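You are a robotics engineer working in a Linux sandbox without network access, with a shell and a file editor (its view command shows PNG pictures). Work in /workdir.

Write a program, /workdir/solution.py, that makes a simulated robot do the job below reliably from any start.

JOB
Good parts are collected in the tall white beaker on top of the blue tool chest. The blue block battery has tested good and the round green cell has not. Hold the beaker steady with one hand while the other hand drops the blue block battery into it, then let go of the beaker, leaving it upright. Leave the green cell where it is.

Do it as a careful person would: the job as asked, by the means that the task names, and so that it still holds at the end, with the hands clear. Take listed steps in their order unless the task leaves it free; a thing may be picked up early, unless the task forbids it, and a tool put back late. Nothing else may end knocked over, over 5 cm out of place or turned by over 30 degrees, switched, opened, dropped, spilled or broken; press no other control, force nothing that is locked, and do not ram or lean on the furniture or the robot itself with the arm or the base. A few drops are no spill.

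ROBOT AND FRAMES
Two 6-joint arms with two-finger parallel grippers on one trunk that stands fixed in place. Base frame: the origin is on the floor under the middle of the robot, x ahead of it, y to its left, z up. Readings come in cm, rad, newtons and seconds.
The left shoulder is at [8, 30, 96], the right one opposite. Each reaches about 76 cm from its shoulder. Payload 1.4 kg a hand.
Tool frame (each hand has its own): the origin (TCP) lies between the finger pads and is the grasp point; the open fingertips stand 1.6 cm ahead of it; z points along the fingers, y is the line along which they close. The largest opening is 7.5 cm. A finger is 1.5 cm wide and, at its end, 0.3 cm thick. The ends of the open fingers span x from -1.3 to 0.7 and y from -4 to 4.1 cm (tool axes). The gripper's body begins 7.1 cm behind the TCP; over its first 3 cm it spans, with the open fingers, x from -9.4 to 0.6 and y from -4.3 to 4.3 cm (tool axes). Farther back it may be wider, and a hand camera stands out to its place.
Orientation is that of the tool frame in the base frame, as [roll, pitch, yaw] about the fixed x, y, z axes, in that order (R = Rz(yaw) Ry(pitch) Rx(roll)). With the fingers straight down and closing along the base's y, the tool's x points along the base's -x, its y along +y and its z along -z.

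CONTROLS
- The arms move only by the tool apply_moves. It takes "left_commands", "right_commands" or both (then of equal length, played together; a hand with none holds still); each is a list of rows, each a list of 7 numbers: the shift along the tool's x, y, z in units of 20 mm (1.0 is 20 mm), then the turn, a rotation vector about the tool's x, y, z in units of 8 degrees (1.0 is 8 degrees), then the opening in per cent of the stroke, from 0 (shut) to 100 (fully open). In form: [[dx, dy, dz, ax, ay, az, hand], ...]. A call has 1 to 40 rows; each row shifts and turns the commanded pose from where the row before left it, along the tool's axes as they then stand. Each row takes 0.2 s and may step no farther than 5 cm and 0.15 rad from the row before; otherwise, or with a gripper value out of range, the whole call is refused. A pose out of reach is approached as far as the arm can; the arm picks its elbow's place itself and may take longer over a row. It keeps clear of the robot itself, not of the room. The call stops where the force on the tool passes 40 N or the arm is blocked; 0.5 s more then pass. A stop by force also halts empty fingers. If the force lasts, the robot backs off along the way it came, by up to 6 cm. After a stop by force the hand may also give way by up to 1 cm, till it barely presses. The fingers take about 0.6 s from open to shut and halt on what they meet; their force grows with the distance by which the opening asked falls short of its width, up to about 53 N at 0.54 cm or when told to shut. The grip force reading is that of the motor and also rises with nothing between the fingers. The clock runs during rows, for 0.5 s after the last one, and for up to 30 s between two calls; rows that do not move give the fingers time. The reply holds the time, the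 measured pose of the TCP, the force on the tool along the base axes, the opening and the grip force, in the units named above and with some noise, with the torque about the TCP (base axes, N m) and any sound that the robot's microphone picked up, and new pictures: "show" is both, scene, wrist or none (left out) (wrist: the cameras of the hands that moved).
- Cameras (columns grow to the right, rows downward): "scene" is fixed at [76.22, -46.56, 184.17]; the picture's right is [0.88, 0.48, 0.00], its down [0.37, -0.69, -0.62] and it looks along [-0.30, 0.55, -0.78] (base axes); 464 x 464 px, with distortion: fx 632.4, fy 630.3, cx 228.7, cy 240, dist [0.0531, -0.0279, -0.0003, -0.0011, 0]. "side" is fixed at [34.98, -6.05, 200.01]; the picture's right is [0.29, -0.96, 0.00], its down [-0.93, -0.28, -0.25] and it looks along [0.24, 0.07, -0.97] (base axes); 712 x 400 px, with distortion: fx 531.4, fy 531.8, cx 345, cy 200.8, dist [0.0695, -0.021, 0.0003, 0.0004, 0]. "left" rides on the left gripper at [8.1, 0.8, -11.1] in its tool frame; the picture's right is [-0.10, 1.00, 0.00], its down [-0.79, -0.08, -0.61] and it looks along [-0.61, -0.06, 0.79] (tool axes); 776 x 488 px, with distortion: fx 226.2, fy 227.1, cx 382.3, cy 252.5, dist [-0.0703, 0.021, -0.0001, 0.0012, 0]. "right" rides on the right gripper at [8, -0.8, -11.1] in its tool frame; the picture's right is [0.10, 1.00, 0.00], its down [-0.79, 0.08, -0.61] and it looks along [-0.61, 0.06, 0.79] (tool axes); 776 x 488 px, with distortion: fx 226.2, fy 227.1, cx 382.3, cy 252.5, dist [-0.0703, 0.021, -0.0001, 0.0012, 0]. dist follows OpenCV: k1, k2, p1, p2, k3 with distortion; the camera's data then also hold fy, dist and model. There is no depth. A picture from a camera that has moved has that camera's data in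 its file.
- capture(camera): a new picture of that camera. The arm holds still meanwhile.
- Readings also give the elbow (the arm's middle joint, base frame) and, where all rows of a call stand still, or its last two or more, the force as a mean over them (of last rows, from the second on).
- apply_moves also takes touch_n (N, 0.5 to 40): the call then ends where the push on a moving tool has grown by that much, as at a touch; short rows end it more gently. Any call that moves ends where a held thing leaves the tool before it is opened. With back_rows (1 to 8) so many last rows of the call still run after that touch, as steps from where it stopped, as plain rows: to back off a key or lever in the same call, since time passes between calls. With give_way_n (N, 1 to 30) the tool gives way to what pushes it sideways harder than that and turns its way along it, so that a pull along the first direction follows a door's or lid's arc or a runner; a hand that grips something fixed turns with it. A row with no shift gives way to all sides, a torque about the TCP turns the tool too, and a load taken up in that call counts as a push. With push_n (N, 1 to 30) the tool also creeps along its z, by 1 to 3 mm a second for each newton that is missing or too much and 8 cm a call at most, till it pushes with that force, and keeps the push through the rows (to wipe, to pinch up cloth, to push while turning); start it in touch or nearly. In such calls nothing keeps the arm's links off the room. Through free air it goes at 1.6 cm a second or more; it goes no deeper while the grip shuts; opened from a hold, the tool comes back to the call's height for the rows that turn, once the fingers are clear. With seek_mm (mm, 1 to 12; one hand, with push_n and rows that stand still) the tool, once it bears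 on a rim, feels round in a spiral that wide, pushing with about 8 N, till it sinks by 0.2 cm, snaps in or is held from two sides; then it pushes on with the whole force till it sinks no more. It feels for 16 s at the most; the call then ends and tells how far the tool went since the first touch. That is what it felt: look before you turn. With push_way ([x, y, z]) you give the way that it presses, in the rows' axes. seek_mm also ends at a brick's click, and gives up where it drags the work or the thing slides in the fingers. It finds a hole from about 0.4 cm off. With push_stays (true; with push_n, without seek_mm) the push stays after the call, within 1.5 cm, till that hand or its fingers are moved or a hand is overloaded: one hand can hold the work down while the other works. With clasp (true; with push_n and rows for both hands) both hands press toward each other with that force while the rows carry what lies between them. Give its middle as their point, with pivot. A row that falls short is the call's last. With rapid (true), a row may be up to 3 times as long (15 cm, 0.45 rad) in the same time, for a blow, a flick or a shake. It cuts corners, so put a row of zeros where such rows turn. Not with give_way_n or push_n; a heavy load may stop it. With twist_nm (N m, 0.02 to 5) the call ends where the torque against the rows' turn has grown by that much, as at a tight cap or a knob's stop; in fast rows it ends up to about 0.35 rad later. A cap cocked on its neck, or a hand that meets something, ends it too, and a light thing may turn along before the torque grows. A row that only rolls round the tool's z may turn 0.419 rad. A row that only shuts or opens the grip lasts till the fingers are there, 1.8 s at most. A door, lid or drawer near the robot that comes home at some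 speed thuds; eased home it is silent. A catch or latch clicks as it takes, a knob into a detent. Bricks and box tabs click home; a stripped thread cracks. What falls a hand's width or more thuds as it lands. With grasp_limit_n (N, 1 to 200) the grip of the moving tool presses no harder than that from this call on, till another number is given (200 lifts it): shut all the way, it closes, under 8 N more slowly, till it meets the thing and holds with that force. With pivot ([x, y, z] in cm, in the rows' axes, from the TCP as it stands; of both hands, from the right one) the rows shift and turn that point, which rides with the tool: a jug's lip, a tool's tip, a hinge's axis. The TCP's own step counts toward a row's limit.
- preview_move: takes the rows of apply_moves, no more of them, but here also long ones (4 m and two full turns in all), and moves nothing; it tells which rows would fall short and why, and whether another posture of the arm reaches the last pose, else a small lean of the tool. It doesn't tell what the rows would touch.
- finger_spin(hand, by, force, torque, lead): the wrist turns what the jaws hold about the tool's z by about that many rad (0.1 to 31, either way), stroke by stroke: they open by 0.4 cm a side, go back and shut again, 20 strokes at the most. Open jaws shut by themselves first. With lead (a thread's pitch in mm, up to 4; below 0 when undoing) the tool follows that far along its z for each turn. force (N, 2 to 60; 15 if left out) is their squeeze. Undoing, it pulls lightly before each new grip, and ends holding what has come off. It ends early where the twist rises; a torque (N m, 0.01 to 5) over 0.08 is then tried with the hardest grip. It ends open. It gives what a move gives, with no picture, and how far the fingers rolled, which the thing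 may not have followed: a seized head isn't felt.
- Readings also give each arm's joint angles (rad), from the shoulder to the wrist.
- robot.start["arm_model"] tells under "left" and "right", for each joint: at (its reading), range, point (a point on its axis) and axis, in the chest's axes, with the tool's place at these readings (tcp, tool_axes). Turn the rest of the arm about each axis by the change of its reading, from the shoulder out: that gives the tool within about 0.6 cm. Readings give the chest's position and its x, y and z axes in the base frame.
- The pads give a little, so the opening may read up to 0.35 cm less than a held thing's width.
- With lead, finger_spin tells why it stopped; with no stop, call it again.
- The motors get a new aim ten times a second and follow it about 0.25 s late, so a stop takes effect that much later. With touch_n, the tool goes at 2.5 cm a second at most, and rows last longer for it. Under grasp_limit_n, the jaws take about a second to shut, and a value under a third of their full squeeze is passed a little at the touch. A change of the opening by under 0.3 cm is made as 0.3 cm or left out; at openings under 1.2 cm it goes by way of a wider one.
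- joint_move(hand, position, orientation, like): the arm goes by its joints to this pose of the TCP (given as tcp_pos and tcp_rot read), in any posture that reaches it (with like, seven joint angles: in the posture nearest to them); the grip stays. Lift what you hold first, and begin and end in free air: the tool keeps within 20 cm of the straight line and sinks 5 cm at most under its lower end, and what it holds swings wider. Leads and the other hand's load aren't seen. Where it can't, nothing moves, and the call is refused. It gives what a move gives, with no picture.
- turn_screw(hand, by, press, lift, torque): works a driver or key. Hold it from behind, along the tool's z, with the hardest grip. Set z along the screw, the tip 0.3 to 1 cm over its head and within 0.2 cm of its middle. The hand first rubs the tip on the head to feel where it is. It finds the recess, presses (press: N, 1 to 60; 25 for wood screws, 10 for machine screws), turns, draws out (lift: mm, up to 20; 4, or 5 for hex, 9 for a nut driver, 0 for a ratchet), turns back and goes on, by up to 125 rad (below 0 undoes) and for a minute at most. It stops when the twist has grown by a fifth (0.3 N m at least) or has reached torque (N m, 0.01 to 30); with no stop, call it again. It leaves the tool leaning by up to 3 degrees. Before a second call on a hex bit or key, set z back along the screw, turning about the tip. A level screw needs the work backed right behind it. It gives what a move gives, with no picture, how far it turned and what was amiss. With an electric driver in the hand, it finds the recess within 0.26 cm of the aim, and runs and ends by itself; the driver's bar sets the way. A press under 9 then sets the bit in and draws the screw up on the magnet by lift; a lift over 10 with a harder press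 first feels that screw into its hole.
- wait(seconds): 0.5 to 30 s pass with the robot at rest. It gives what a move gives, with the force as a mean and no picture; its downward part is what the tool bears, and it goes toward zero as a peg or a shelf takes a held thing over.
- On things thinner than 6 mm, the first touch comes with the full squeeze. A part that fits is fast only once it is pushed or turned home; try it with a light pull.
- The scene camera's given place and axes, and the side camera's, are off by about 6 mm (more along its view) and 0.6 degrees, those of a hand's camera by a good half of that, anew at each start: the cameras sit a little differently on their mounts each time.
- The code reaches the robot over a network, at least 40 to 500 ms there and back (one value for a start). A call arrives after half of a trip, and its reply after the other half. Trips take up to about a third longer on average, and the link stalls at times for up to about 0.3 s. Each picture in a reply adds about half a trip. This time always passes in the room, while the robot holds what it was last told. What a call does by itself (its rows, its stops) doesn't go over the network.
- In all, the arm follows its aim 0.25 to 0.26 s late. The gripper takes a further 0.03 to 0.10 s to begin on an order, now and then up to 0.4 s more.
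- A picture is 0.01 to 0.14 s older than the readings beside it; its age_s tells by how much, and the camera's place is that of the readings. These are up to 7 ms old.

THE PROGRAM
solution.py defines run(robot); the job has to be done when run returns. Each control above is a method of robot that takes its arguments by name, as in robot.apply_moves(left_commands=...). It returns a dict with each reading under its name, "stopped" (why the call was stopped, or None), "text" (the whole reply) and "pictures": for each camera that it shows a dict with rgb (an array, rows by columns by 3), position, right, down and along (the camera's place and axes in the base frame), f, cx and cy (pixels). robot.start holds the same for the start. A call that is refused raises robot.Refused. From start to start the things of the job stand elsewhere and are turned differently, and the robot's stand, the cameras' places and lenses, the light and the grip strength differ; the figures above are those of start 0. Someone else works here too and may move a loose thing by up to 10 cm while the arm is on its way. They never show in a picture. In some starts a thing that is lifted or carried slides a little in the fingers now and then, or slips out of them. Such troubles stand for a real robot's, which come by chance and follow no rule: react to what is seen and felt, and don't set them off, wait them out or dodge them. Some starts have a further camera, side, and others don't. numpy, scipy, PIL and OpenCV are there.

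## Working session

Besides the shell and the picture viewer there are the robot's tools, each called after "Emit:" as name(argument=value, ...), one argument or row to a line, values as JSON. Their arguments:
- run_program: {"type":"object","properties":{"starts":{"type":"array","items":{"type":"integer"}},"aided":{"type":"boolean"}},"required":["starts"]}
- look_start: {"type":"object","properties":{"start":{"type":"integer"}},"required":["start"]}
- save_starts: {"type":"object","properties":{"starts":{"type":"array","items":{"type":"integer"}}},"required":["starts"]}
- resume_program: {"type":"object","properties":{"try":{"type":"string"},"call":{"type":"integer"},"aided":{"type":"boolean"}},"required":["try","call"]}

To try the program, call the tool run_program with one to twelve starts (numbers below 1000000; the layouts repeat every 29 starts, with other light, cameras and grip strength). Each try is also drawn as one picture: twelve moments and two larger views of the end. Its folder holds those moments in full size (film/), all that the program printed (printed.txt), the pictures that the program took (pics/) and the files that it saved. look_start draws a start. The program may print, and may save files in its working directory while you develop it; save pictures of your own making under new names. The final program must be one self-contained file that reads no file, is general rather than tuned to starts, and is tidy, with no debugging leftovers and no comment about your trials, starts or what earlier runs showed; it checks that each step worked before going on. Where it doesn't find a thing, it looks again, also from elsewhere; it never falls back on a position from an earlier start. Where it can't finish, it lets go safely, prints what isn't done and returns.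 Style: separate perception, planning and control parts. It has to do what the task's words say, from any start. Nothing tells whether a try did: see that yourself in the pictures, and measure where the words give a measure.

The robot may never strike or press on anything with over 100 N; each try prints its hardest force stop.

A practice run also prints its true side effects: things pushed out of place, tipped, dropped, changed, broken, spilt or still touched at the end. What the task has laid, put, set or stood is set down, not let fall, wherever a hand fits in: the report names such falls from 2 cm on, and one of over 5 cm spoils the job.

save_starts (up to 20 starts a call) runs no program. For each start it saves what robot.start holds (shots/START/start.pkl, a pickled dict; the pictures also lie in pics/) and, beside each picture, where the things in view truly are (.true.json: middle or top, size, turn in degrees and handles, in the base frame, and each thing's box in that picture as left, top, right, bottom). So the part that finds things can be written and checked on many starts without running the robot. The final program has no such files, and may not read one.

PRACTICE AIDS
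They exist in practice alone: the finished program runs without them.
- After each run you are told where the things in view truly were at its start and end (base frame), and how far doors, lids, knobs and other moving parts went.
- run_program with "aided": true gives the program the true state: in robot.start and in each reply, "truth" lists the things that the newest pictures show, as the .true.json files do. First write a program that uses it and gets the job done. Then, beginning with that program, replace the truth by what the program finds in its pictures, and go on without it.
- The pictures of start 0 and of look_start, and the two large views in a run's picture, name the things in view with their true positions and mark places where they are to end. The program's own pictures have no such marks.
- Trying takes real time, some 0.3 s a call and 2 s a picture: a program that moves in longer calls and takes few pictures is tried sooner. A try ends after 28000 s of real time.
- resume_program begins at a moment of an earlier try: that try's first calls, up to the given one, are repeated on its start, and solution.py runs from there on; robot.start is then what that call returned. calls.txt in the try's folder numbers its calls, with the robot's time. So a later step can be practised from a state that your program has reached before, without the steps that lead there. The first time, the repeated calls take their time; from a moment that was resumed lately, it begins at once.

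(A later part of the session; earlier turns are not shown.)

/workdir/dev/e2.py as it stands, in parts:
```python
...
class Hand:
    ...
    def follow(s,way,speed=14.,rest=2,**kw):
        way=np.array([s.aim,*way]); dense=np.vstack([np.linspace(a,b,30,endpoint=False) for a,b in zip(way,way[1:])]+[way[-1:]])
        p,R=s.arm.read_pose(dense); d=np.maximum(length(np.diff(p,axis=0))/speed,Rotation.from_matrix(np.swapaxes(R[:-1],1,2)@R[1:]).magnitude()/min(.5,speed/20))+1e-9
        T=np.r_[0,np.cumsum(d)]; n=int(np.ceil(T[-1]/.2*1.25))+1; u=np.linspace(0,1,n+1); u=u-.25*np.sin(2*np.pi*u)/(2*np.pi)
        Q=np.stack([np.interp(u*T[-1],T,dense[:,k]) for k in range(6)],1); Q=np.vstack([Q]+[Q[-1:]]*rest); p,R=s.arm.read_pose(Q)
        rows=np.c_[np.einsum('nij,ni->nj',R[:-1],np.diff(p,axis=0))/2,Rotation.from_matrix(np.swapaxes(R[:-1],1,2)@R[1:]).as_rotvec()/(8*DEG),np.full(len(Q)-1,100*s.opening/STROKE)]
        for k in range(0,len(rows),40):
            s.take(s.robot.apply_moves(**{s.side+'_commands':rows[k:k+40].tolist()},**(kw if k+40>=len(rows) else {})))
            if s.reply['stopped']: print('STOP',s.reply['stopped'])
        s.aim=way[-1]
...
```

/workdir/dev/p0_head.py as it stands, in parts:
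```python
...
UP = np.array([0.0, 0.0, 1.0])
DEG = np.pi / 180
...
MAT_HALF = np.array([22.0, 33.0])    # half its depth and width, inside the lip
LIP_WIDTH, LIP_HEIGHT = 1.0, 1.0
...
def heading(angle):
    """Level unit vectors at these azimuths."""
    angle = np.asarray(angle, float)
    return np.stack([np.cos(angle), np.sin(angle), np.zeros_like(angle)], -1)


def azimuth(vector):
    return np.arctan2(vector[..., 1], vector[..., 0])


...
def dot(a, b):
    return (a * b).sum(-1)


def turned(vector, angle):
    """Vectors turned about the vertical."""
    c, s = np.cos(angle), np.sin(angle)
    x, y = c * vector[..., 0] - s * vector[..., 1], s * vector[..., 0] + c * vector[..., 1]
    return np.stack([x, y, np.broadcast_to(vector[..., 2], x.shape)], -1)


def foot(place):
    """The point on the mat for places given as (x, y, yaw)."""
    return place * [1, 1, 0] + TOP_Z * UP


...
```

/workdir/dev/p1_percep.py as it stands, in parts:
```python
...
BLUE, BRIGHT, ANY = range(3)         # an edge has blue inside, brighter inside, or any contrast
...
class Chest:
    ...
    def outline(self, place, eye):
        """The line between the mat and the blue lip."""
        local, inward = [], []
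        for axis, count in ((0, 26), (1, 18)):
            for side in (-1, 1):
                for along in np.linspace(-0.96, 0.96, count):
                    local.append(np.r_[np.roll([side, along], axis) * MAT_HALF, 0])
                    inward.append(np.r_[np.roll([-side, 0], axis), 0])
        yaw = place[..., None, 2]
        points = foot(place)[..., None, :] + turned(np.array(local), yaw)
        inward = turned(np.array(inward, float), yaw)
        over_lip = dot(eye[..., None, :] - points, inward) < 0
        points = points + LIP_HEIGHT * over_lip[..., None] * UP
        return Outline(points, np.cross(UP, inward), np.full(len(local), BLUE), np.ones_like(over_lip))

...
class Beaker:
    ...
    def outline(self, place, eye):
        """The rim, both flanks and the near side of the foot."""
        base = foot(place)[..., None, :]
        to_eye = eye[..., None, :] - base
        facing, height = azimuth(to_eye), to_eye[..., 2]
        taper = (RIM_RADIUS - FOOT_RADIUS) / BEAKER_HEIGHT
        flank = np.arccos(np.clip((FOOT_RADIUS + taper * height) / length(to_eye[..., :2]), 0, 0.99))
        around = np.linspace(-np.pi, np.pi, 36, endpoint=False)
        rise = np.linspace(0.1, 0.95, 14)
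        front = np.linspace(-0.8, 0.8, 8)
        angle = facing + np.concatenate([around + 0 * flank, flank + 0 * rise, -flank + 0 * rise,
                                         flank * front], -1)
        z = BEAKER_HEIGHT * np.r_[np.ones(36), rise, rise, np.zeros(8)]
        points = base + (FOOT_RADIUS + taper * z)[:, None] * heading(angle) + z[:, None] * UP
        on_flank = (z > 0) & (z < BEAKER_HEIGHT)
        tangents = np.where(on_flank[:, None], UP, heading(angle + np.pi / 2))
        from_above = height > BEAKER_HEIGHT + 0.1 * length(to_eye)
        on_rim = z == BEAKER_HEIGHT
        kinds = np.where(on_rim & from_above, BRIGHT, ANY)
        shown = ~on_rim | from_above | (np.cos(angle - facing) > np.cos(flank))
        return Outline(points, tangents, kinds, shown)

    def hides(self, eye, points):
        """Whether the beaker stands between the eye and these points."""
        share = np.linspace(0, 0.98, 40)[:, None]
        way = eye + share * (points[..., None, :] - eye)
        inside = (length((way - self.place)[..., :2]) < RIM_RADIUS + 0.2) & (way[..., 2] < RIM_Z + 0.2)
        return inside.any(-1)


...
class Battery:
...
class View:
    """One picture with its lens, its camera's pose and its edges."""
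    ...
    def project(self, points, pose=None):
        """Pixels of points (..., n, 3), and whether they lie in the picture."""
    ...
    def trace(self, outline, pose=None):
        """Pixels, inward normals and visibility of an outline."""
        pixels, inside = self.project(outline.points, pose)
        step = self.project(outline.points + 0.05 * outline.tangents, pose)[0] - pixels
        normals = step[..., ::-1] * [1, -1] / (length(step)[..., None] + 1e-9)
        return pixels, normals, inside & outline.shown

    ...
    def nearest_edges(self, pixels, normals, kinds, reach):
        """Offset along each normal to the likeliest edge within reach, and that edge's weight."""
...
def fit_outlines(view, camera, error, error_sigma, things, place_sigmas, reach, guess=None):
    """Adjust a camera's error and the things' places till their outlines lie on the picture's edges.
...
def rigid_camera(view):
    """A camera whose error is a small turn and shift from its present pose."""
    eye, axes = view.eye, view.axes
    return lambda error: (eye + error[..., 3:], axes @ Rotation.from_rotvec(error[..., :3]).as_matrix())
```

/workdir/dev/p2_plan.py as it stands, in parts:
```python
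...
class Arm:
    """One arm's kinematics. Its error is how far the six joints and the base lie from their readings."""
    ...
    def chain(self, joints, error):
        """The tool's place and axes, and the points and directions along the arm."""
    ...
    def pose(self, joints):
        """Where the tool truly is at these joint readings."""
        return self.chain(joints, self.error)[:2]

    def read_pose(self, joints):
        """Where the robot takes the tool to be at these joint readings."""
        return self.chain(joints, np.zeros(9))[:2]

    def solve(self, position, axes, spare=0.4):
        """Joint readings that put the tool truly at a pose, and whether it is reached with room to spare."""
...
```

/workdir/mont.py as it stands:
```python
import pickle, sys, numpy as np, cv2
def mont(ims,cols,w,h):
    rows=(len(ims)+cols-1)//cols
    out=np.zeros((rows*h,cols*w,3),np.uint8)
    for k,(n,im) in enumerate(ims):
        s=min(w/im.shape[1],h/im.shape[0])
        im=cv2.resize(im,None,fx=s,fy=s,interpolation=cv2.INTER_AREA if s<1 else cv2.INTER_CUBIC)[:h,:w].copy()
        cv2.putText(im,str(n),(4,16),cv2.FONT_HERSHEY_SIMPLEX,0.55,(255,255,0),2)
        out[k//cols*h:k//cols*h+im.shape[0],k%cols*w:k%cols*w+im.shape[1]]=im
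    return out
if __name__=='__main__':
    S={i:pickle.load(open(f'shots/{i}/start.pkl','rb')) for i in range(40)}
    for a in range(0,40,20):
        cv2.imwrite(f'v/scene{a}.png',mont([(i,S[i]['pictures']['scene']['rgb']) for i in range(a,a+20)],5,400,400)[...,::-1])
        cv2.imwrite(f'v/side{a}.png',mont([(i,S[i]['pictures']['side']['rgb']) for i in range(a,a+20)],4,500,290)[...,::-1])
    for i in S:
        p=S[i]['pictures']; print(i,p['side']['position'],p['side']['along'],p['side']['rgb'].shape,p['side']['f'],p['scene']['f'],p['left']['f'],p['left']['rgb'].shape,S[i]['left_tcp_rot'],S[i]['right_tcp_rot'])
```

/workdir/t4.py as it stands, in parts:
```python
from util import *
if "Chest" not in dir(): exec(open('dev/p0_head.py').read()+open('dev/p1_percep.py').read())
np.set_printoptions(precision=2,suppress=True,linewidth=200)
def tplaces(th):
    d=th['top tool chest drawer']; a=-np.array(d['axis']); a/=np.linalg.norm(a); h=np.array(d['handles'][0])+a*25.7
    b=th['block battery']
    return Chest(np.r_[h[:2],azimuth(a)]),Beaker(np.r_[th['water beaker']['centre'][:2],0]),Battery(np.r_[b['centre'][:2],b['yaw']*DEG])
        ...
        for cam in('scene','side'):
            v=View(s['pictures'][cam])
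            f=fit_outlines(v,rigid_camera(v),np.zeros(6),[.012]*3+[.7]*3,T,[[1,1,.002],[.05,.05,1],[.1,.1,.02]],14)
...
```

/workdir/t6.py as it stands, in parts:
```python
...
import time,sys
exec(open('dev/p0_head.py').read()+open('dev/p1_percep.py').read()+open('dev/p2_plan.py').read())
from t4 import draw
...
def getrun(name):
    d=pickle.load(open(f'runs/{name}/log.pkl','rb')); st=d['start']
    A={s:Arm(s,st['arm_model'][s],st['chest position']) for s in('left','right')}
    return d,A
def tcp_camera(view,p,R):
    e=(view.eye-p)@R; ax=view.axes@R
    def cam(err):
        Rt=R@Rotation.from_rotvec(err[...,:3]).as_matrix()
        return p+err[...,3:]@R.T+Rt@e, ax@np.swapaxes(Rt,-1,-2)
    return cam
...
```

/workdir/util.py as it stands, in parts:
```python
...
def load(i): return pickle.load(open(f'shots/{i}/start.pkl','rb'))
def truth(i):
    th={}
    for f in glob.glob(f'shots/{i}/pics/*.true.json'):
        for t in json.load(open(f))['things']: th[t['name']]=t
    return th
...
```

View /workdir/v/al7.png

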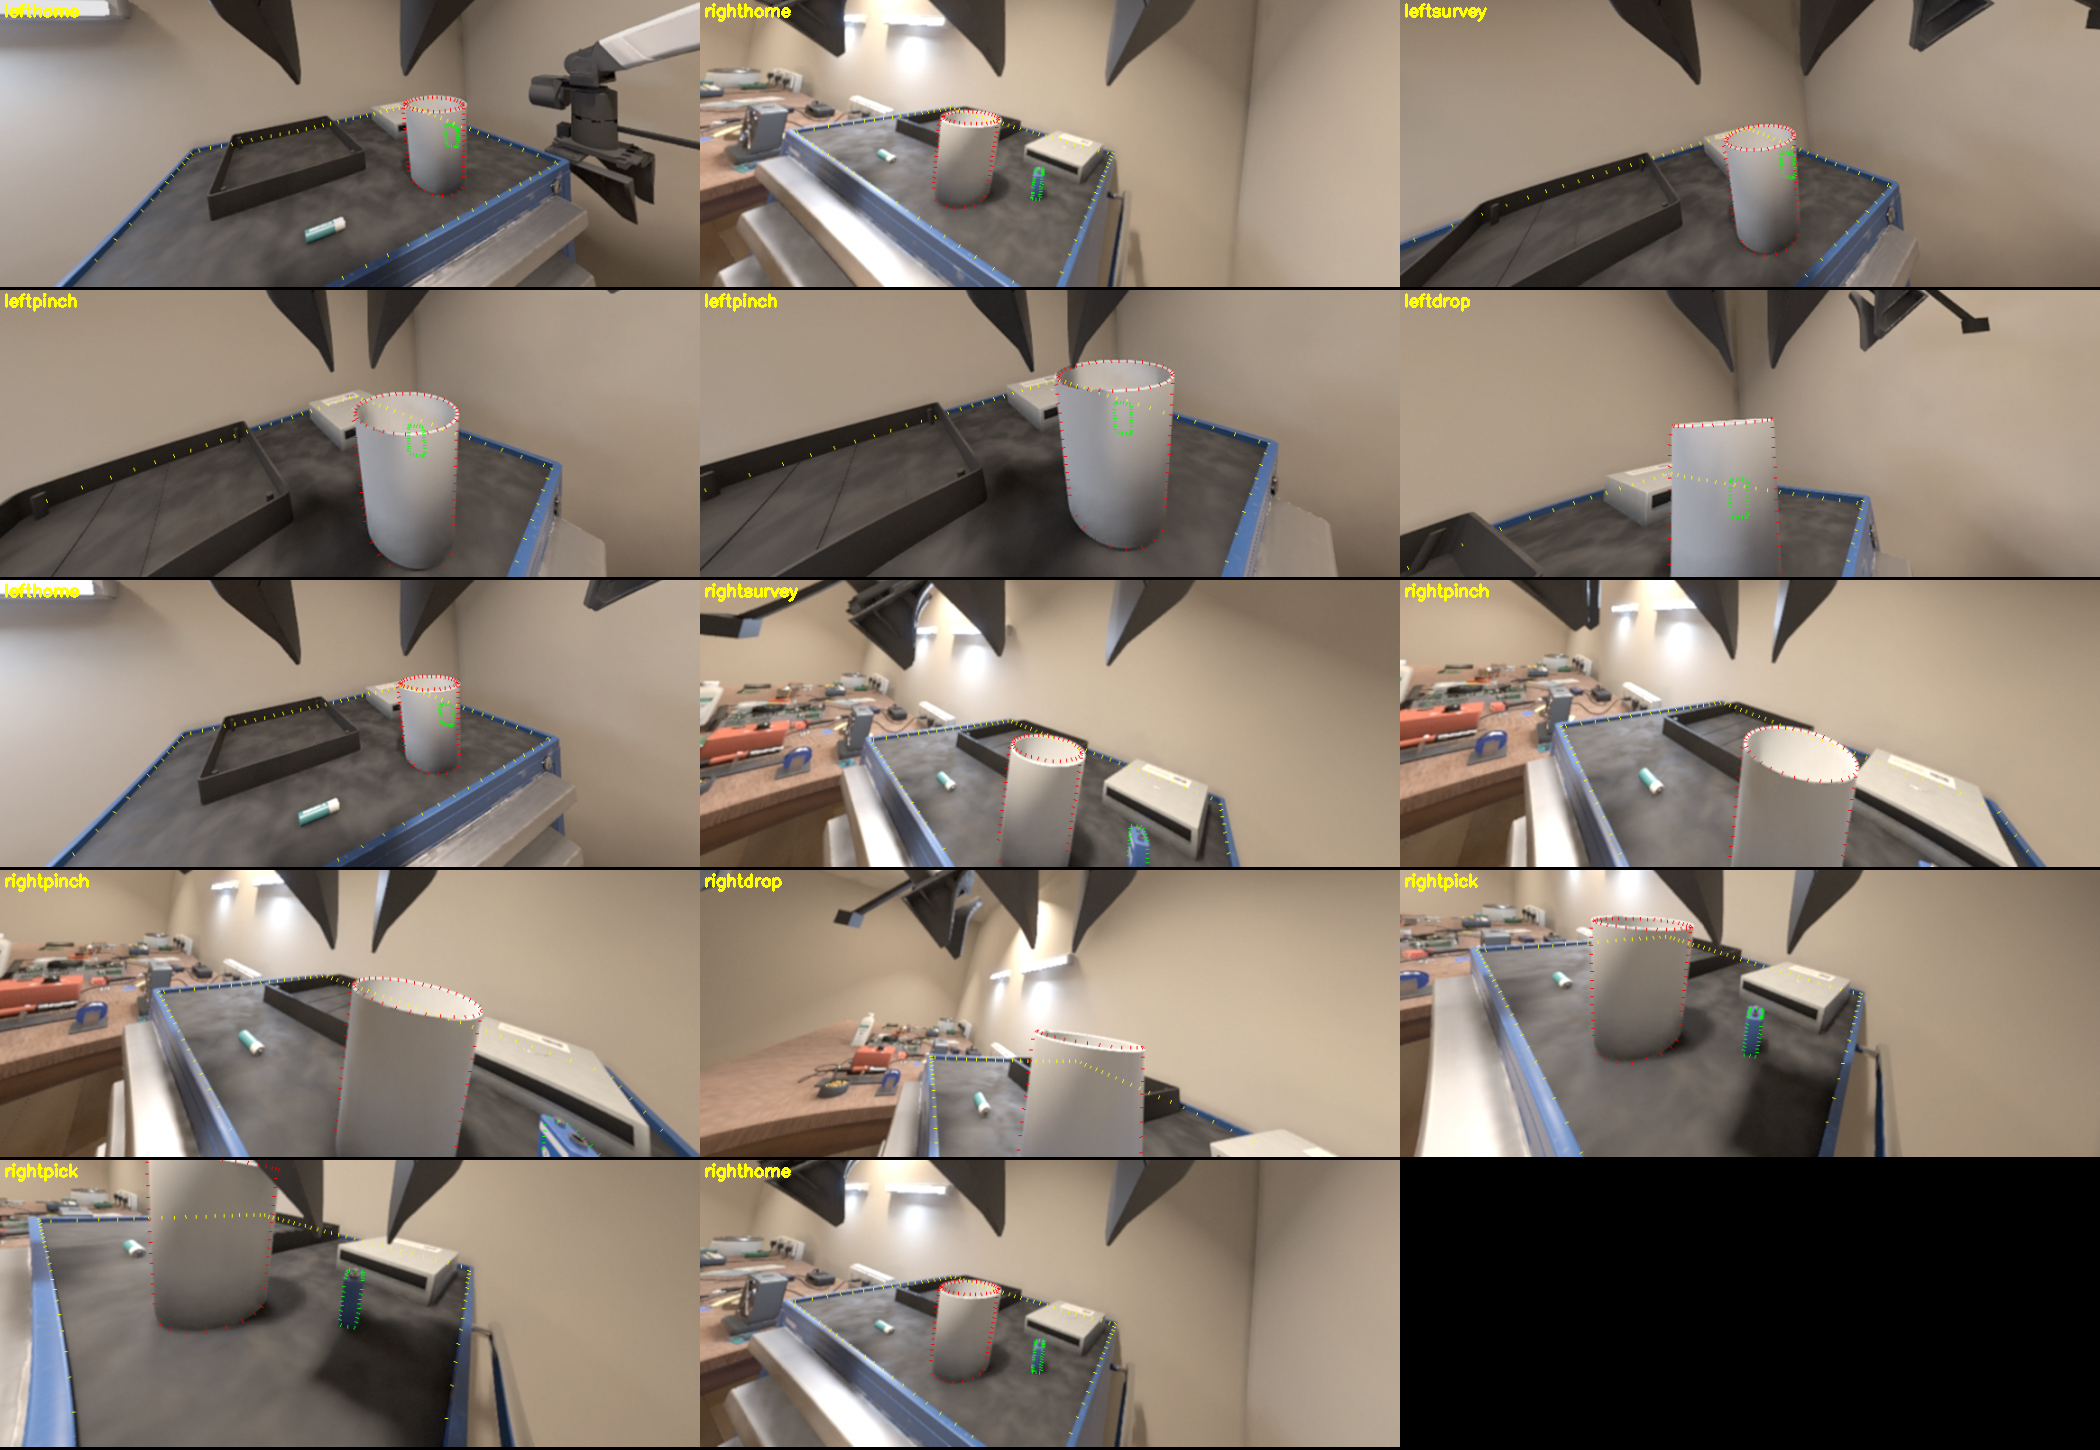

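```bash
cd /workdir && cat > t7.py <<'EOF'
from t6 import *
res=pickle.load(open('v/res.pkl','rb')); ims=[]
for i,k,what in((7,4,1),(7,12,1),(22,4,1),(0,7,1),(7,12,2),(14,6,2),(20,9,2),(14,10,2)):
    d,A=getrun(f'004_start{i}'); T=[Chest(d['things'][0]),Beaker(d['things'][1]),Battery(d['things'][2])]; l=d['log'][k]
    v=View(l['pic']); p,R=A[l['side']].read_pose(l['q']); v.eye,v.axes=tcp_camera(v,p,R)(res[i,k])
    px=v.trace(T[what].outline(T[what].place,v.eye))[0]; c=(px.min(0)+px.max(0))/2; h=int((px.max(0)-px.min(0)).max()/2+10)
    s=500/(2*h); M=np.array([[s,0,-s*(c[0]-h)],[0,s,-s*(c[1]-h)]]); im=cv2.warpAffine((255*(l['pic']['rgb']/255.)**.7).astype(np.uint8),M,(500,500),flags=cv2.INTER_CUBIC)
    for t in T:
        o=t.outline(t.place,v.eye); px,n,sh=v.trace(o)
        for q in px[sh]: cv2.circle(im,tuple(np.rint(M@np.r_[q,1]).astype(int)),1,(255,0,0),-1)
    ims.append((f'{i} {k}',im[::-1,::-1].copy()))
cv2.imwrite('v/a.png',mont(ims,4,500,500)[...,::-1])
EOF
python3 t7.py; python3 -c "
from util import *
for i in range(0,29): t=truth(i); print(t['water beaker']['size'],t['water beaker']['yaw'],t['block battery']['size'],end=' | ')
"
```

```text
[9.6, 9.4, 13.0] 5.0 [2.6, 1.8, 4.8] | [9.6, 9.4, 13.0] -54.0 [2.6, 1.8, 4.8] | [9.6, 9.4, 13.0] 70.0 [2.6, 1.8, 4.8] | [9.6, 9.4, 13.0] -172.0 [2.6, 1.8, 4.8] | [9.6, 9.4, 13.0] -82.0 [2.6, 1.8, 4.8] | [9.6, 9.4, 13.0] 7.0 [2.6, 1.8, 4.8] | [9.6, 9.4, 13.0] -2.0 [2.6, 1.8, 4.8] | [9.6, 9.4, 13.0] 5.0 [2.6, 1.8, 4.8] | [9.6, 9.4, 13.0] 46.0 [2.6, 1.8, 4.8] | [9.6, 9.4, 13.0] 6.0 [2.6, 1.8, 4.8] | [9.6, 9.4, 13.0] 108.0 [2.6, 1.8, 4.8] | [9.6, 9.4, 13.0] 47.0 [2.6, 1.8, 4.8] | [9.6, 9.4, 13.0] -77.0 [2.6, 1.8, 4.8] | [9.6, 9.4, 13.0] -90.0 [2.6, 1.8, 4.8] | [9.6, 9.4, 13.0] 13.0 [2.6, 1.8, 4.8] | [9.6, 9.4, 13.0] 146.0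 [2.6, 1.8, 4.8] | [9.6, 9.4, 13.0] 155.0 [2.6, 1.8, 4.8] | [9.6, 9.4, 13.0] 11.0 [2.6, 1.8, 4.8] | [9.6, 9.4, 13.0] 3.0 [2.6, 1.8, 4.8] | [9.6, 9.4, 13.0] -112.0 [2.6, 1.8, 4.8] | [9.6, 9.4, 13.0] 83.0 [2.6, 1.8, 4.8] | [9.6, 9.4, 13.0] 94.0 [2.6, 1.8, 4.8] | [9.6, 9.4, 13.0] 55.0 [2.6, 1.8, 4.8] | [9.6, 9.4, 13.0] 120.0 [2.6, 1.8, 4.8] | [9.6, 9.4, 13.0] -76.0 [2.6, 1.8, 4.8] | [9.6, 9.4, 13.0] 168.0 [2.6, 1.8, 4.8] | [9.6, 9.4, 13.0] 73.0 [2.6, 1.8, 4.8] | [9.6, 9.4, 13.0] 133.0 [2.6, 1.8, 4.8] | [9.6, 9.4, 13.0] -21.0 [2.6, 1.8, 4.8] | 
```

View /workdir/v/a.png

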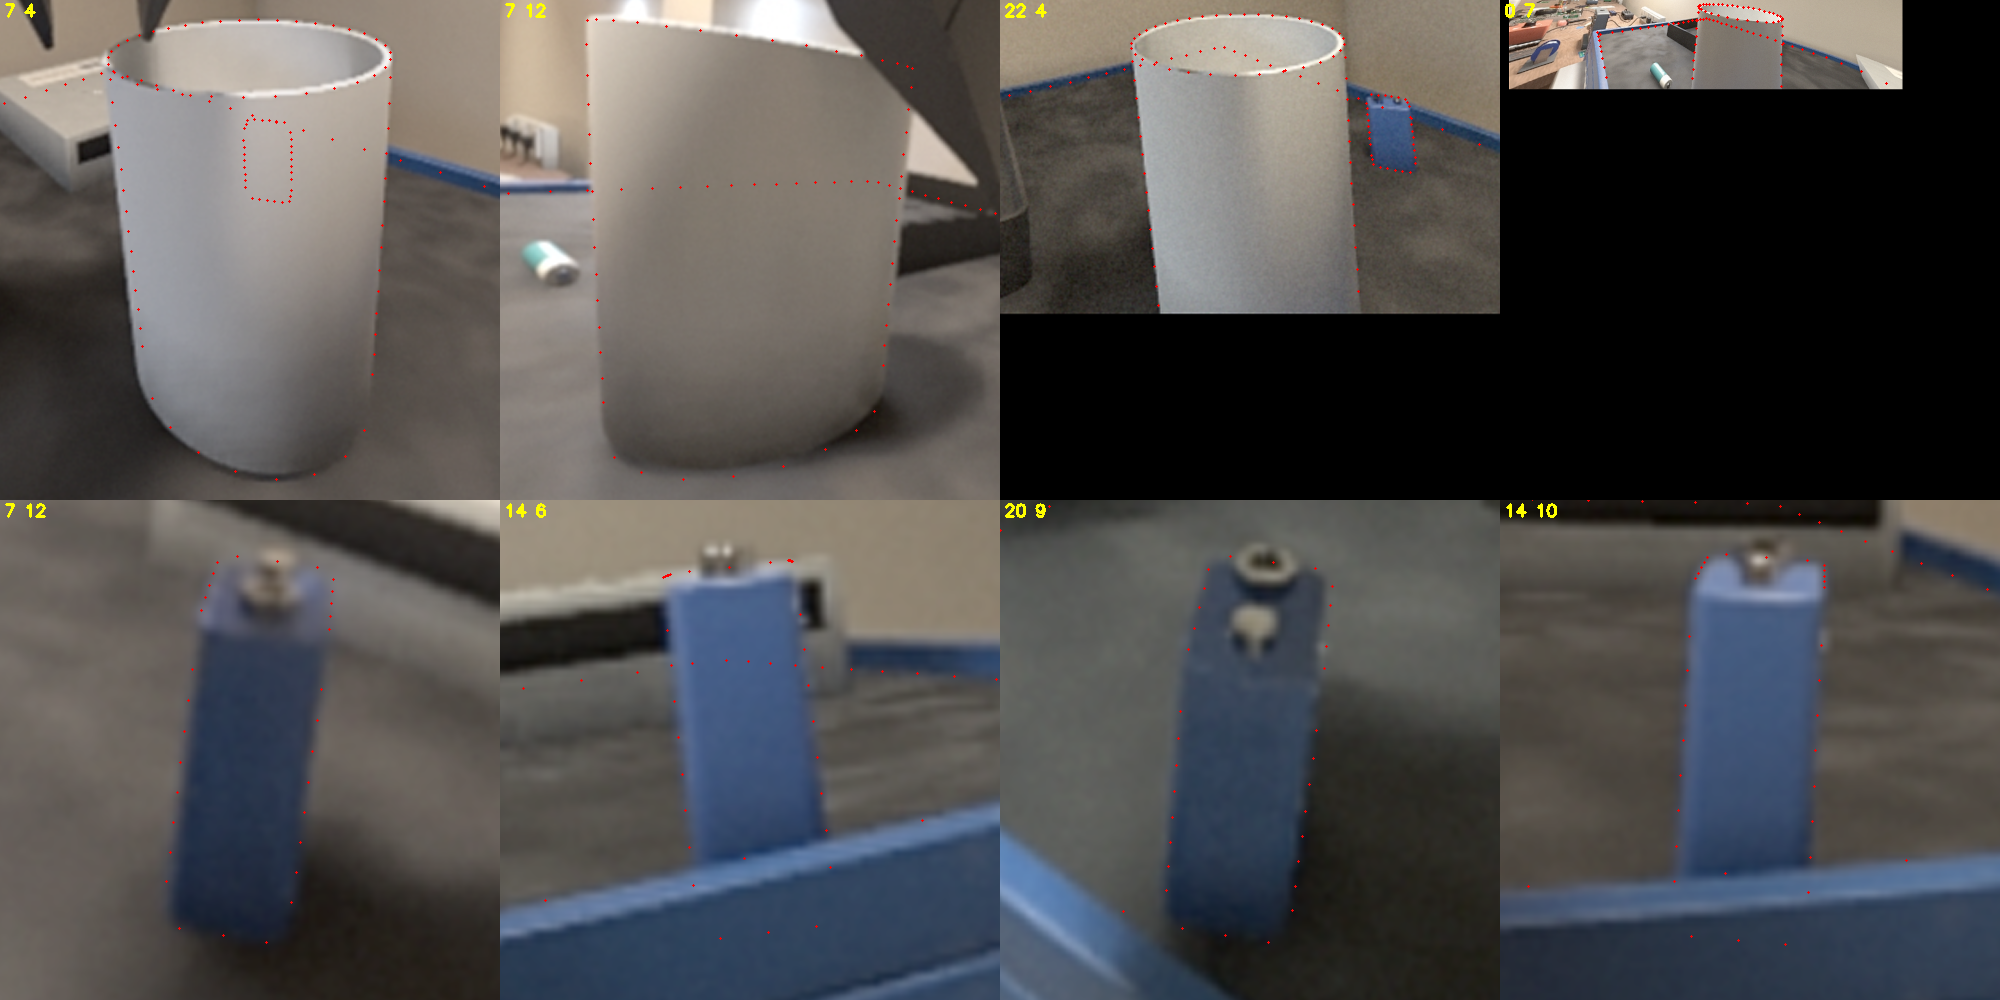

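```bash
cd /workdir && cat > t8.py <<'EOF'
import os; os.environ['OMP_NUM_THREADS']='1'; os.environ['OPENBLAS_NUM_THREADS']='1'
from util import *
exec(open('dev/p0_head.py').read()+open('dev/p1_percep.py').read().replace("points = base + (FOOT_RADIUS + taper * z)[:, None] * heading(angle)","points = base + (FOOT_RADIUS + taper * z - FOOTIN*(z==0))[:, None] * heading(angle)").replace("points = points + LIP_HEIGHT * over_lip[..., None] * UP","points = points + (LIP_HEIGHT * over_lip[..., None]+MATZ*~over_lip[...,None]) * UP")+open('dev/p2_plan.py').read())
np.set_printoptions(precision=2,suppress=True,linewidth=200)
def tcp_camera(view,p,R):
    e=(view.eye-p)@R; ax=view.axes@R
    def cam(err):
        Rt=R@Rotation.from_rotvec(err[...,:3]).as_matrix()
        return p+err[...,3:]@R.T+Rt@e, ax@np.swapaxes(Rt,-1,-2)
    return cam
res=pickle.load(open('v/res.pkl','rb')); items=[]
for i in (0,1,7,14,20,22,16):
    d=pickle.load(open(f'runs/004_start{i}/log.pkl','rb')); st=d['start']; A={s:Arm(s,st['arm_model'][s],st['chest position']) for s in('left','right')}
    P=[x.copy() for x in d['things']]
    for k,l in enumerate(d['log']):
        if i==0 and k>=9: P=[P[0],np.array([59.6,-.5,0]),P[2]]
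        v=View(l['pic']); p,R=A[l['side']].read_pose(l['q']); items.append([v,tcp_camera(v,p,R),res[i,k].copy(),np.array([.06]*3+[.8]*3),P,(i,k)])
for i in range(0,29):
    s=load(i); th=truth(i); d=th['top tool chest drawer']; a=-np.array(d['axis']); a/=np.linalg.norm(a); h=np.array(d['handles'][0])+a*26.05; b=th['block battery']
    P=[np.r_[h[:2],azimuth(a)],np.r_[th['water beaker']['centre'][:2],0],np.r_[b['centre'][:2],b['yaw']*DEG]]
    for c in('scene','side'):
        v=View(s['pictures'][c]); cam=rigid_camera(v); sg=np.array([.012]*3+[.7]*3)
        f=fit_outlines(v,cam,np.zeros(6),sg,[Chest(P[0]),Beaker(P[1]),Battery(P[2])],[[.3,.3,.002],[.05,.05,1],[.1,.1,.02]],14)
        items.append([v,cam,f.error,sg,P,(i,c)])
names='rim foot footin H matd matw lip matz cd cs bx by bz bias_blue bias_bright'.split()
G=np.array([4.7,4.4,.2,13,22,33,1,0,0,0,2.6,1.75,4.5,0,0]); GS=np.array([.3,.3,.3,.01,.5,.5,.5,.3,.5,.1,.03,.03,.2,1,1]); G0=G.copy()
def model(it,g,e):
    global RIM_RADIUS,FOOT_RADIUS,FOOTIN,BEAKER_HEIGHT,MAT_HALF,LIP_HEIGHT,MATZ
    RIM_RADIUS,FOOT_RADIUS,FOOTIN,BEAKER_HEIGHT=g[:4]; MAT_HALF=g[4:6]; LIP_HEIGHT,MATZ=g[6:8]
    v,cam,_,_,P,_=it; pose=cam(e); T=[Chest(P[0]+turned(np.r_[g[8:10],0],P[0][2])),Beaker(P[1]),Battery(P[2],(2.6,1.75,4.5))]
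    O=[t.outline(t.place,pose[0]) for t in T]
    loc=turned(O[2].points-foot(P[2]),-P[2][2])*g[10:13]/[2.6,1.75,4.5]; O[2].points=turned(loc,P[2][2])+foot(P[2])
    px,n,sh=(np.concatenate(x) for x in zip(*(v.trace(o,pose) for o in O))); kinds=np.concatenate([o.kinds for o in O])
    px=px+n*((kinds==BLUE)*g[13]+(kinds==BRIGHT)*g[14])[:,None]
    hid=np.concatenate([T[1].hides(pose[0],o.points)&(k!=1) for k,o in enumerate(O)])
    return px,n,sh&~hid,kinds,np.repeat(range(3),[len(o.kinds) for o in O])
for rnd,reach in enumerate((5,4,4,3,3,3)):
    H=np.diag(1/GS**2); b=(G0-G)/GS**2; back=[]; allr=[]
    for it in items:
        v,cam,e,sg=it[:4]; px,n,sh,kinds,own=model(it,G,e)
        J=np.array([dot(model(it,G+1e-4*x[:len(G)],e+1e-5*x[len(G):])[0]-px,n)/(1e-4 if x[:len(G)].any() else 1e-5) for x in np.eye(len(G)+6)]).T
        sh&=np.abs(J[:,:len(G)]).max(1)<200; J[~sh]=0
        off,w=v.nearest_edges(np.where(sh[:,None],px,0),n,kinds,reach); w=w*sh/(1+(off/(.3*reach))**2)**2
        Jg,Je=J[:,:len(G)],J[:,len(G):]; Hee=Je.T*w@Je+np.diag(1/sg**2); Hge=Jg.T*w@Je; be=Je.T*w@off-e/sg**2
        H+=Jg.T*w@Jg-Hge@np.linalg.solve(Hee,Hge.T); b+=Jg.T*w@off-Hge@np.linalg.solve(Hee,be); back.append((Hee,Hge,be)); allr.append(np.c_[off,w,own][sh])
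    dg=np.linalg.solve(H,b); G=G+dg
    for it,(Hee,Hge,be) in zip(items,back): it[2]=it[2]+np.linalg.solve(Hee,be-Hge.T@dg)
    r=np.vstack(allr); print(' '.join(f'{a}={x:.2f}' for a,x in zip(names,G)),[round(float(np.sqrt(np.average(r[r[:,2]==k,0]**2,weights=r[r[:,2]==k,1]))),2) for k in range(3)])
pickle.dump({it[5]:it[2] for it in items},open('v/res2.pkl','wb'))
EOF
time python3 t8.py
```

```text
Traceback (most recent call last):
  File "/workdir/t8.py", line 23, in <module>
    f=fit_outlines(v,cam,np.zeros(6),sg,[Chest(P[0]),Beaker(P[1]),Battery(P[2])],[[.3,.3,.002],[.05,.05,1],[.1,.1,.02]],14)
  File "<string>", line 299, in fit_outlines
  File "<string>", line 92, in outline
NameError: name 'MATZ' is not defined

real	0m5.378s
user	0m2.945s
sys	0m2.083s
```

```bash
cd /workdir && sed -i 's/^np.set_printoptions/MATZ=0; FOOTIN=0\nnp.set_printoptions/' t8.py && time python3 t8.py
```

```text
rim=4.78 foot=4.43 footin=0.19 H=12.98 matd=22.08 matw=33.09 lip=0.93 matz=-0.04 cd=0.04 cs=0.01 bx=2.53 by=1.71 bz=4.43 bias_blue=-0.30 bias_bright=-0.49 [0.42, 0.63, 0.51]
rim=4.81 foot=4.45 footin=0.20 H=12.97 matd=22.10 matw=33.12 lip=0.92 matz=-0.06 cd=0.06 cs=0.02 bx=2.51 by=1.69 bz=4.41 bias_blue=-0.38 bias_bright=-0.55 [0.28, 0.4, 0.43]
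rim=4.81 foot=4.45 footin=0.21 H=12.97 matd=22.11 matw=33.14 lip=0.91 matz=-0.06 cd=0.08 cs=0.03 bx=2.50 by=1.69 bz=4.41 bias_blue=-0.40 bias_bright=-0.57 [0.26, 0.34, 0.44]
rim=4.82 foot=4.45 footin=0.21 H=12.97 matd=22.10 matw=33.13 lip=0.91 matz=-0.06 cd=0.08 cs=0.03 bx=2.51 by=1.69 bz=4.42 bias_blue=-0.39 bias_bright=-0.56 [0.22, 0.28, 0.38]
rim=4.82 foot=4.45 footin=0.22 H=12.97 matd=22.10 matw=33.13 lip=0.91 matz=-0.06 cd=0.08 cs=0.02 bx=2.52 by=1.69 bz=4.42 bias_blue=-0.38 bias_bright=-0.56 [0.22, 0.28, 0.39]
rim=4.82 foot=4.45 footin=0.22 H=12.97 matd=22.10 matw=33.12 lip=0.91 matz=-0.07 cd=0.08 cs=0.02 bx=2.52 by=1.69 bz=4.42 bias_blue=-0.38 bias_bright=-0.56 [0.22, 0.28, 0.39]
real	3m33.230s
user	3m26.484s
sys	0m2.595s
```

```bash
cd /workdir && cat > t9.py <<'EOF'
from t6 import *
from scipy.optimize import least_squares
res=pickle.load(open('v/res2.pkl','rb'))
allr=[]
for i in (0,1,7,14,20,22,16):
    d,A=getrun(f'004_start{i}')
    for s in('left','right'):
        L=[(k,l) for k,l in enumerate(d['log']) if l['side']==s]; Q=np.array([l['q'] for k,l in L]); E=np.array([res[i,k] for k,l in L]); a=A[s]
        p0,R0=a.read_pose(Q)
        def r(x):
            p,R=a.chain(Q,np.r_[x[:6],0,0,0])[:2]; M=Rotation.from_rotvec(x[6:9]).as_matrix(); c=np.array([8,0,-11.1])
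            p=p+R@(x[9:12]+c-M@c); R=R@M
            return np.c_[Rotation.from_matrix(np.swapaxes(R0,1,2)@R).as_rotvec(),np.einsum('nij,ni->nj',R0,p-p0)]-E
        o=least_squares(lambda x:np.r_[(r(x)/([.005]*3+[.15]*3)).ravel(),x/([.04]*6+[.006]*3+[.25]*3)],np.zeros(12))
        print(i,s,'joint',o.x[:6]/DEG,'mount',o.x[6:9]/DEG,o.x[9:])
        for (k,l),e,rr in zip(L,E,r(o.x)):
            allr.append(rr)
            if i in(0,7): print('     ',l['tag'].ljust(7),e[:3]/DEG,e[3:],' resid',rr[:3]/DEG,rr[3:])
allr=np.array(allr); print(allr.std(0)/([DEG]*3+[1]*3))
EOF
python3 t9.py
```

```text
0 left joint [ 0.    0.59  0.77  1.49 -0.01 -3.15] mount [ 0.03 -0.27  0.05] [ 0.28  0.04 -0.38]
      home    [0.08 2.39 3.15] [ 1.36  0.27 -0.  ]  resid [0.05 0.19 0.06] [0.01 0.01 0.09]
      survey  [0.01 2.7  3.3 ] [1.49 0.47 0.08]  resid [ 0.11 -0.11 -0.1 ] [ 0.06 -0.18  0.06]
      pinch   [0.02 2.73 3.61] [1.64 0.23 0.1 ]  resid [-0.07 -0.17 -0.07] [0.07 0.09 0.02]
      drop    [0.35 2.11 1.58] [ 2.09  0.29 -0.01]  resid [0.14 0.06 0.2 ] [-0.28 -0.1  -0.13]
      home    [0.42 2.37 3.32] [ 1.34  0.1  -0.02]  resid [-0.27  0.21 -0.13] [0.04 0.17 0.1 ]
0 right joint [ 0.89  0.32 -0.47 -0.72  2.37 -0.29] mount [ 0.07  0.03 -0.07] [-0.04  0.17  0.49]
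      home    [ 1.98 -0.9  -0.55] [-0.48 -0.03  0.53]  resid [-0.25  0.06 -0.32] [-0.05 -0.    0.06]
      survey  [ 2.12 -0.61 -0.73] [-0.56  0.22  0.85]  resid [-0.44 -0.24 -0.06] [ 0.12  0.01 -0.21]
      pinch   [ 2.33 -0.2  -0.72] [-0.43  0.22  0.94]  resid [-0.65 -0.51 -0.1 ] [ 0.03  0.13 -0.22]
      drop    [ 2.11  0.3  -0.71] [-0.5   0.42  1.17]  resid [-0.43 -0.67 -0.3 ] [ 0.1  -0.31 -0.24]
      pick    [ 1.38 -0.47 -0.23] [-0.51  0.24  0.45]  resid [ 0.45 -0.16 -0.77] [ 0.05 -0.01  0.24]
      pick    [ 0.68 -2.1  -2.75] [-0.24 -0.01  0.58]  resid [1.16 1.45 1.75] [-0.22  0.3   0.12]
      home    [ 1.65 -0.96 -0.68] [-0.51  0.14  0.53]  resid [ 0.07  0.12 -0.18] [-0.02 -0.17  0.06]
1 left joint [ 1.05  0.05 -0.79 -0.33  1.59 -3.07] mount [-0.05 -0.09  0.11] [-0.08 -0.1  -0.09]
1 right joint [ 0.32 -0.09 -0.88  0.66  0.47 -1.24] mount [ 0.24 -0.17 -0.14] [ 0.16  0.28 -0.2 ]
7 left joint [-0.31  1.54  0.37  2.8  -0.19 -1.59] mount [ 0.09  0.31 -0.02] [-0.23  0.13  0.15]
      home    [0.12 4.91 1.32] [1.56 0.3  1.16]  resid [-0.06  0.11  0.07] [-0.    0.07 -0.11]
      survey  [-0.1   5.08  1.31] [1.85 0.63 1.07]  resid [ 0.15 -0.06  0.12] [-0.09 -0.24  0.04]
      pinch   [0.46 4.94 1.11] [1.79 0.34 1.1 ]  resid [-0.02  0.03 -0.14] [0.06 0.05 0.16]
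      pinch   [0.41 5.09 0.98] [1.82 0.43 1.11]  resid [ 0.03 -0.12  0.  ] [ 0.13 -0.04  0.11]
      drop    [ 0.51  4.51 -1.13] [2.16 0.48 0.77]  resid [ 0.19 -0.3   0.12] [-0.01 -0.13 -0.14]
      home    [0.5  4.92 1.53] [1.58 0.12 1.18]  resid [-0.39  0.09 -0.18] [-0.02  0.24 -0.13]
7 right joint [ 1.14  0.35 -0.6  -0.5   2.88 -1.5 ] mount [ 0.12 -0.14 -0.23] [ 0.31  0.47 -0.  ]
      home    [ 2.07 -1.06 -2.24] [-0.22  0.26 -0.15]  resid [ 0.02  0.2  -0.15] [ 0.05 -0.06  0.2 ]
      survey  [ 2.2  -0.93 -2.36] [-0.07  0.46  0.12]  resid [-0.17  0.06  0.07] [-0.07 -0.1  -0.04]
      pinch   [ 2.26 -1.03 -2.41] [-0.01  0.56  0.21]  resid [-0.23 -0.    0.1 ] [-0.04  0.03 -0.17]
      pinch   [ 2.16 -0.87 -2.55] [0.04 0.6  0.26]  resid [-0.12 -0.17  0.22] [-0.11  0.02 -0.22]
      drop    [ 1.91 -0.15 -2.63] [0.02 0.46 0.59]  resid [ 0.06 -0.14  0.23] [-0.09 -0.2  -0.15]
      pick    [ 2.11 -0.53 -2.45] [-0.21  0.49  0.04]  resid [ 0.13 -0.07 -0.12] [ 0.1  -0.03  0.1 ]
      pick    [ 2.24 -0.53 -2.43] [-0.18  0.24 -0.  ]  resid [-0.   -0.09 -0.14] [0.06 0.28 0.16]
      home    [ 1.96 -1.22 -2.22] [-0.15  0.3  -0.07]  resid [ 0.11  0.39 -0.14] [-0.01 -0.1   0.13]
14 left joint [ 0.96  0.06  0.03 -0.05  2.21 -0.51] mount [-0.09 -0.95  0.03] [ 0.74 -0.05 -0.6 ]
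14 right joint [-0.65 -0.01 -1.4   0.46 -2.07 -0.61] mount [ 0.1   0.06 -0.06] [ 0.18  0.12 -0.38]
20 left joint [-1.31  0.37  0.04  1.1  -2.05  0.86] mount [ 0.14 -0.1  -0.1 ] [0.32 0.21 0.29]
20 right joint [ 0.46  0.58 -0.14 -0.16  1.1  -1.93] mount [ 0.24  0.16 -0.14] [-0.7   0.24  0.58]
22 left joint [-0.09 -1.42  0.32 -2.03 -0.87  0.01] mount [ 0.07 -0.57  0.06] [ 0.72 -0.15 -0.46]
22 right joint [ 0.66  0.15 -0.32  0.67  1.36  0.58] mount [-0.08  0.17  0.03] [ 0.02 -0.04  0.09]
16 left joint [-1.28 -0.28  2.33 -0.75 -3.65 -0.99] mount [-0.18 -0.3  -0.03] [-0.15  0.13 -0.15]
16 right joint [ 0.48  0.09  0.86  0.48  0.94 -2.77] mount [ 0.02  0.   -0.06] [ 0.03 -0.01  0.  ]
[0.43 0.33 0.31 0.13 0.13 0.13]
```

```bash
cd /workdir && cat > t10.py <<'EOF'
from t6 import *
ims=[]
for i,k in((7,0),(7,1),(7,3),(1,1),(14,0),(20,9)):
    d,A=getrun(f'004_start{i}'); l=d['log'][k]; v=View(l['pic']); p,R=A[l['side']].read_pose(l['q'])
    s=3.5; c=(385,200); M=np.array([[s,0,-s*(c[0]-95)],[0,s,-s*(c[1]-5)]]); im=cv2.warpAffine((255*(l['pic']['rgb']/255.)**.6).astype(np.uint8),M,(665,400),flags=cv2.INTER_CUBIC)
    w=l['width']/2
    for sg in(-1,1):
        P=np.array([[.7,w,1.6],[-1.3,w,1.6],[.7,w+.3,1.6],[.7,w,0],[.7,w,-2],[-2.5,w,-1.7]])*[1,sg,1]
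        for q in v.project(p+P@R.T)[0]: cv2.circle(im,tuple(np.rint(M@np.r_[q,1]).astype(int)),2,(255,0,0),-1)
    ims.append((f'{i} {l["side"]} {l["width"]}',im[::-1,::-1].copy())); print((v.eye-p)@R)
cv2.imwrite('v/a.png',mont(ims,3,665,400)[...,::-1])
EOF
python3 t10.py; python3 -c "
from util import *
print(load(0)['arm_model']['left']['range'])
for i in range(29):
    t=truth(i); b=np.array(t['water beaker']['centre'][:2]); c=np.array(t['block battery']['centre'][:2]); L=np.array([6,30]); R=np.array([6,-30]); n=np.linalg.norm
    print(i,b,c,t['block battery']['yaw'],'beaker L/R %.1f %.1f  battery L/R %.1f %.1f'%(n(b-L),n(b-R),n(c-L),n(c-R)),t['top tool chest drawer']['handles'][0][:2])
"
```

```text
[  7.95   0.71 -11.11]
[  8.15  -0.8  -11.14]
[  7.94   0.72 -11.1 ]
[  8.05  -0.88 -11.07]
[  7.95   0.74 -11.22]
[  8.18  -0.76 -11.04]
[[-2.58309, 3.01942], [-1.53589, 2.05949], [0.0, 0.0], [0.03491, 3.05433], [-1.53589, 1.53589], [0.03491, 3.10669], [-2.05949, 2.05949]]
0 [61.7  3.1] [65.2 -7.9] -64.0 beaker L/R 61.9 64.8  battery L/R 70.3 63.2 [49.8, 5.0]
1 [61.3 -2.1] [ 58.2 -14.2] 57.0 beaker L/R 63.9 61.9  battery L/R 68.4 54.5 [49.8, 10.0]
2 [61.6 -0.6] [ 61.7 -14.3] -154.0 beaker L/R 63.5 62.9  battery L/R 71.2 57.9 [49.8, 10.0]
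3 [ 58.4 -15.4] [ 57.6 -24.1] 104.0 beaker L/R 69.3 54.4  battery L/R 74.8 51.9 [49.8, 5.0]
4 [60.4 -4.7] [ 65.  -13.1] 29.0 beaker L/R 64.5 60.0  battery L/R 73.1 61.4 [49.8, 10.0]
5 [ 59.5 -15.8] [ 61.9 -26.4] 24.0 beaker L/R 70.4 55.4  battery L/R 79.4 56.0 [49.8, 5.0]
6 [61.4 -8.6] [ 68.5 -27. ] -171.0 beaker L/R 67.5 59.4  battery L/R 84.6 62.6 [49.8, 5.0]
7 [52.  2.] [58.8 -8.7] -153.0 beaker L/R 53.9 56.0  battery L/R 65.5 56.9 [39.8, 15.0]
8 [54.4 -3.2] [ 69.  -14.2] 113.0 beaker L/R 58.7 55.3  battery L/R 77.0 65.0 [44.8, 10.0]
9 [ 64.4 -11.4] [ 61.4 -27.2] 4.0 beaker L/R 71.6 61.3  battery L/R 79.6 55.5 [54.8, 5.0]
10 [ 68.2 -15.6] [ 59. -17.] -94.0 beaker L/R 77.1 63.8  battery L/R 70.8 54.6 [49.8, 5.0]
11 [58.9 -2.8] [ 55.7 -13.4] 174.0 beaker L/R 62.2 59.5  battery L/R 66.0 52.4 [49.8, 5.0]
12 [49.7  9.1] [ 57.1 -10.6] 28.0 beaker L/R 48.4 58.6  battery L/R 65.3 54.7 [39.8, 15.0]
13 [63.  -2.9] [ 62.9 -10.9] 150.0 beaker L/R 65.8 63.1  battery L/R 70.1 60.0 [49.8, 5.0]
14 [69.4  5. ] [60.4 -7.3] -22.0 beaker L/R 68.2 72.4  battery L/R 66.0 58.9 [54.8, 10.0]
15 [52.9 37.6] [47.3 25.5] -114.0 beaker L/R 47.5 82.3  battery L/R 41.5 69.2 [28.1, 35.2]
16 [47.9 29.6] [63.1 33.9] 42.0 beaker L/R 41.9 72.9  battery L/R 57.2 85.7 [24.6, 38.7]
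17 [ 55.8 -13.3] [ 60.  -25.3] 84.0 beaker L/R 66.0 52.5  battery L/R 77.3 54.2 [39.8, 5.0]
18 [55.1 -8.5] [ 56.9 -17.1] -110.0 beaker L/R 62.4 53.6  battery L/R 69.3 52.5 [44.8, 5.0]
19 [56.6  7.3] [56.1 -3.4] 76.0 beaker L/R 55.5 62.9  battery L/R 60.2 56.7 [44.8, 20.0]
20 [60.8 -8.4] [ 56.3 -21.7] 31.0 beaker L/R 66.9 58.9  battery L/R 72.1 51.0 [49.8, 5.0]
21 [56.8  2.4] [53.8 -9. ] -86.0 beaker L/R 57.8 60.3  battery L/R 61.7 52.2 [44.8, 5.0]
22 [58.7 10.5] [61.9 -5.6] 39.0 beaker L/R 56.2 66.5  battery L/R 66.3 61.0 [44.8, 20.0]
23 [55.1 -9.4] [ 51.1 -22.8] 149.0 beaker L/R 63.0 53.2  battery L/R 69.4 45.7 [44.8, 5.0]
24 [50.  6.] [ 57.  -15.6] 68.0 beaker L/R 50.1 56.9  battery L/R 68.4 53.0 [39.8, 15.0]
25 [60.2 -3.8] [ 58.7 -13.8] -90.0 beaker L/R 63.9 60.2  battery L/R 68.5 55.1 [49.8, 5.0]
26 [71.  -7.4] [ 62.1 -25.1] -176.0 beaker L/R 75.0 68.8  battery L/R 78.6 56.3 [54.8, 5.0]
27 [50.5 36.6] [55.5 19. ] -46.0 beaker L/R 45.0 80.1  battery L/R 50.7 69.7 [28.1, 35.2]
28 [69.5 -1.6] [ 62.  -16.2] -170.0 beaker L/R 70.9 69.6  battery L/R 72.6 57.7 [54.8, 10.0]
```

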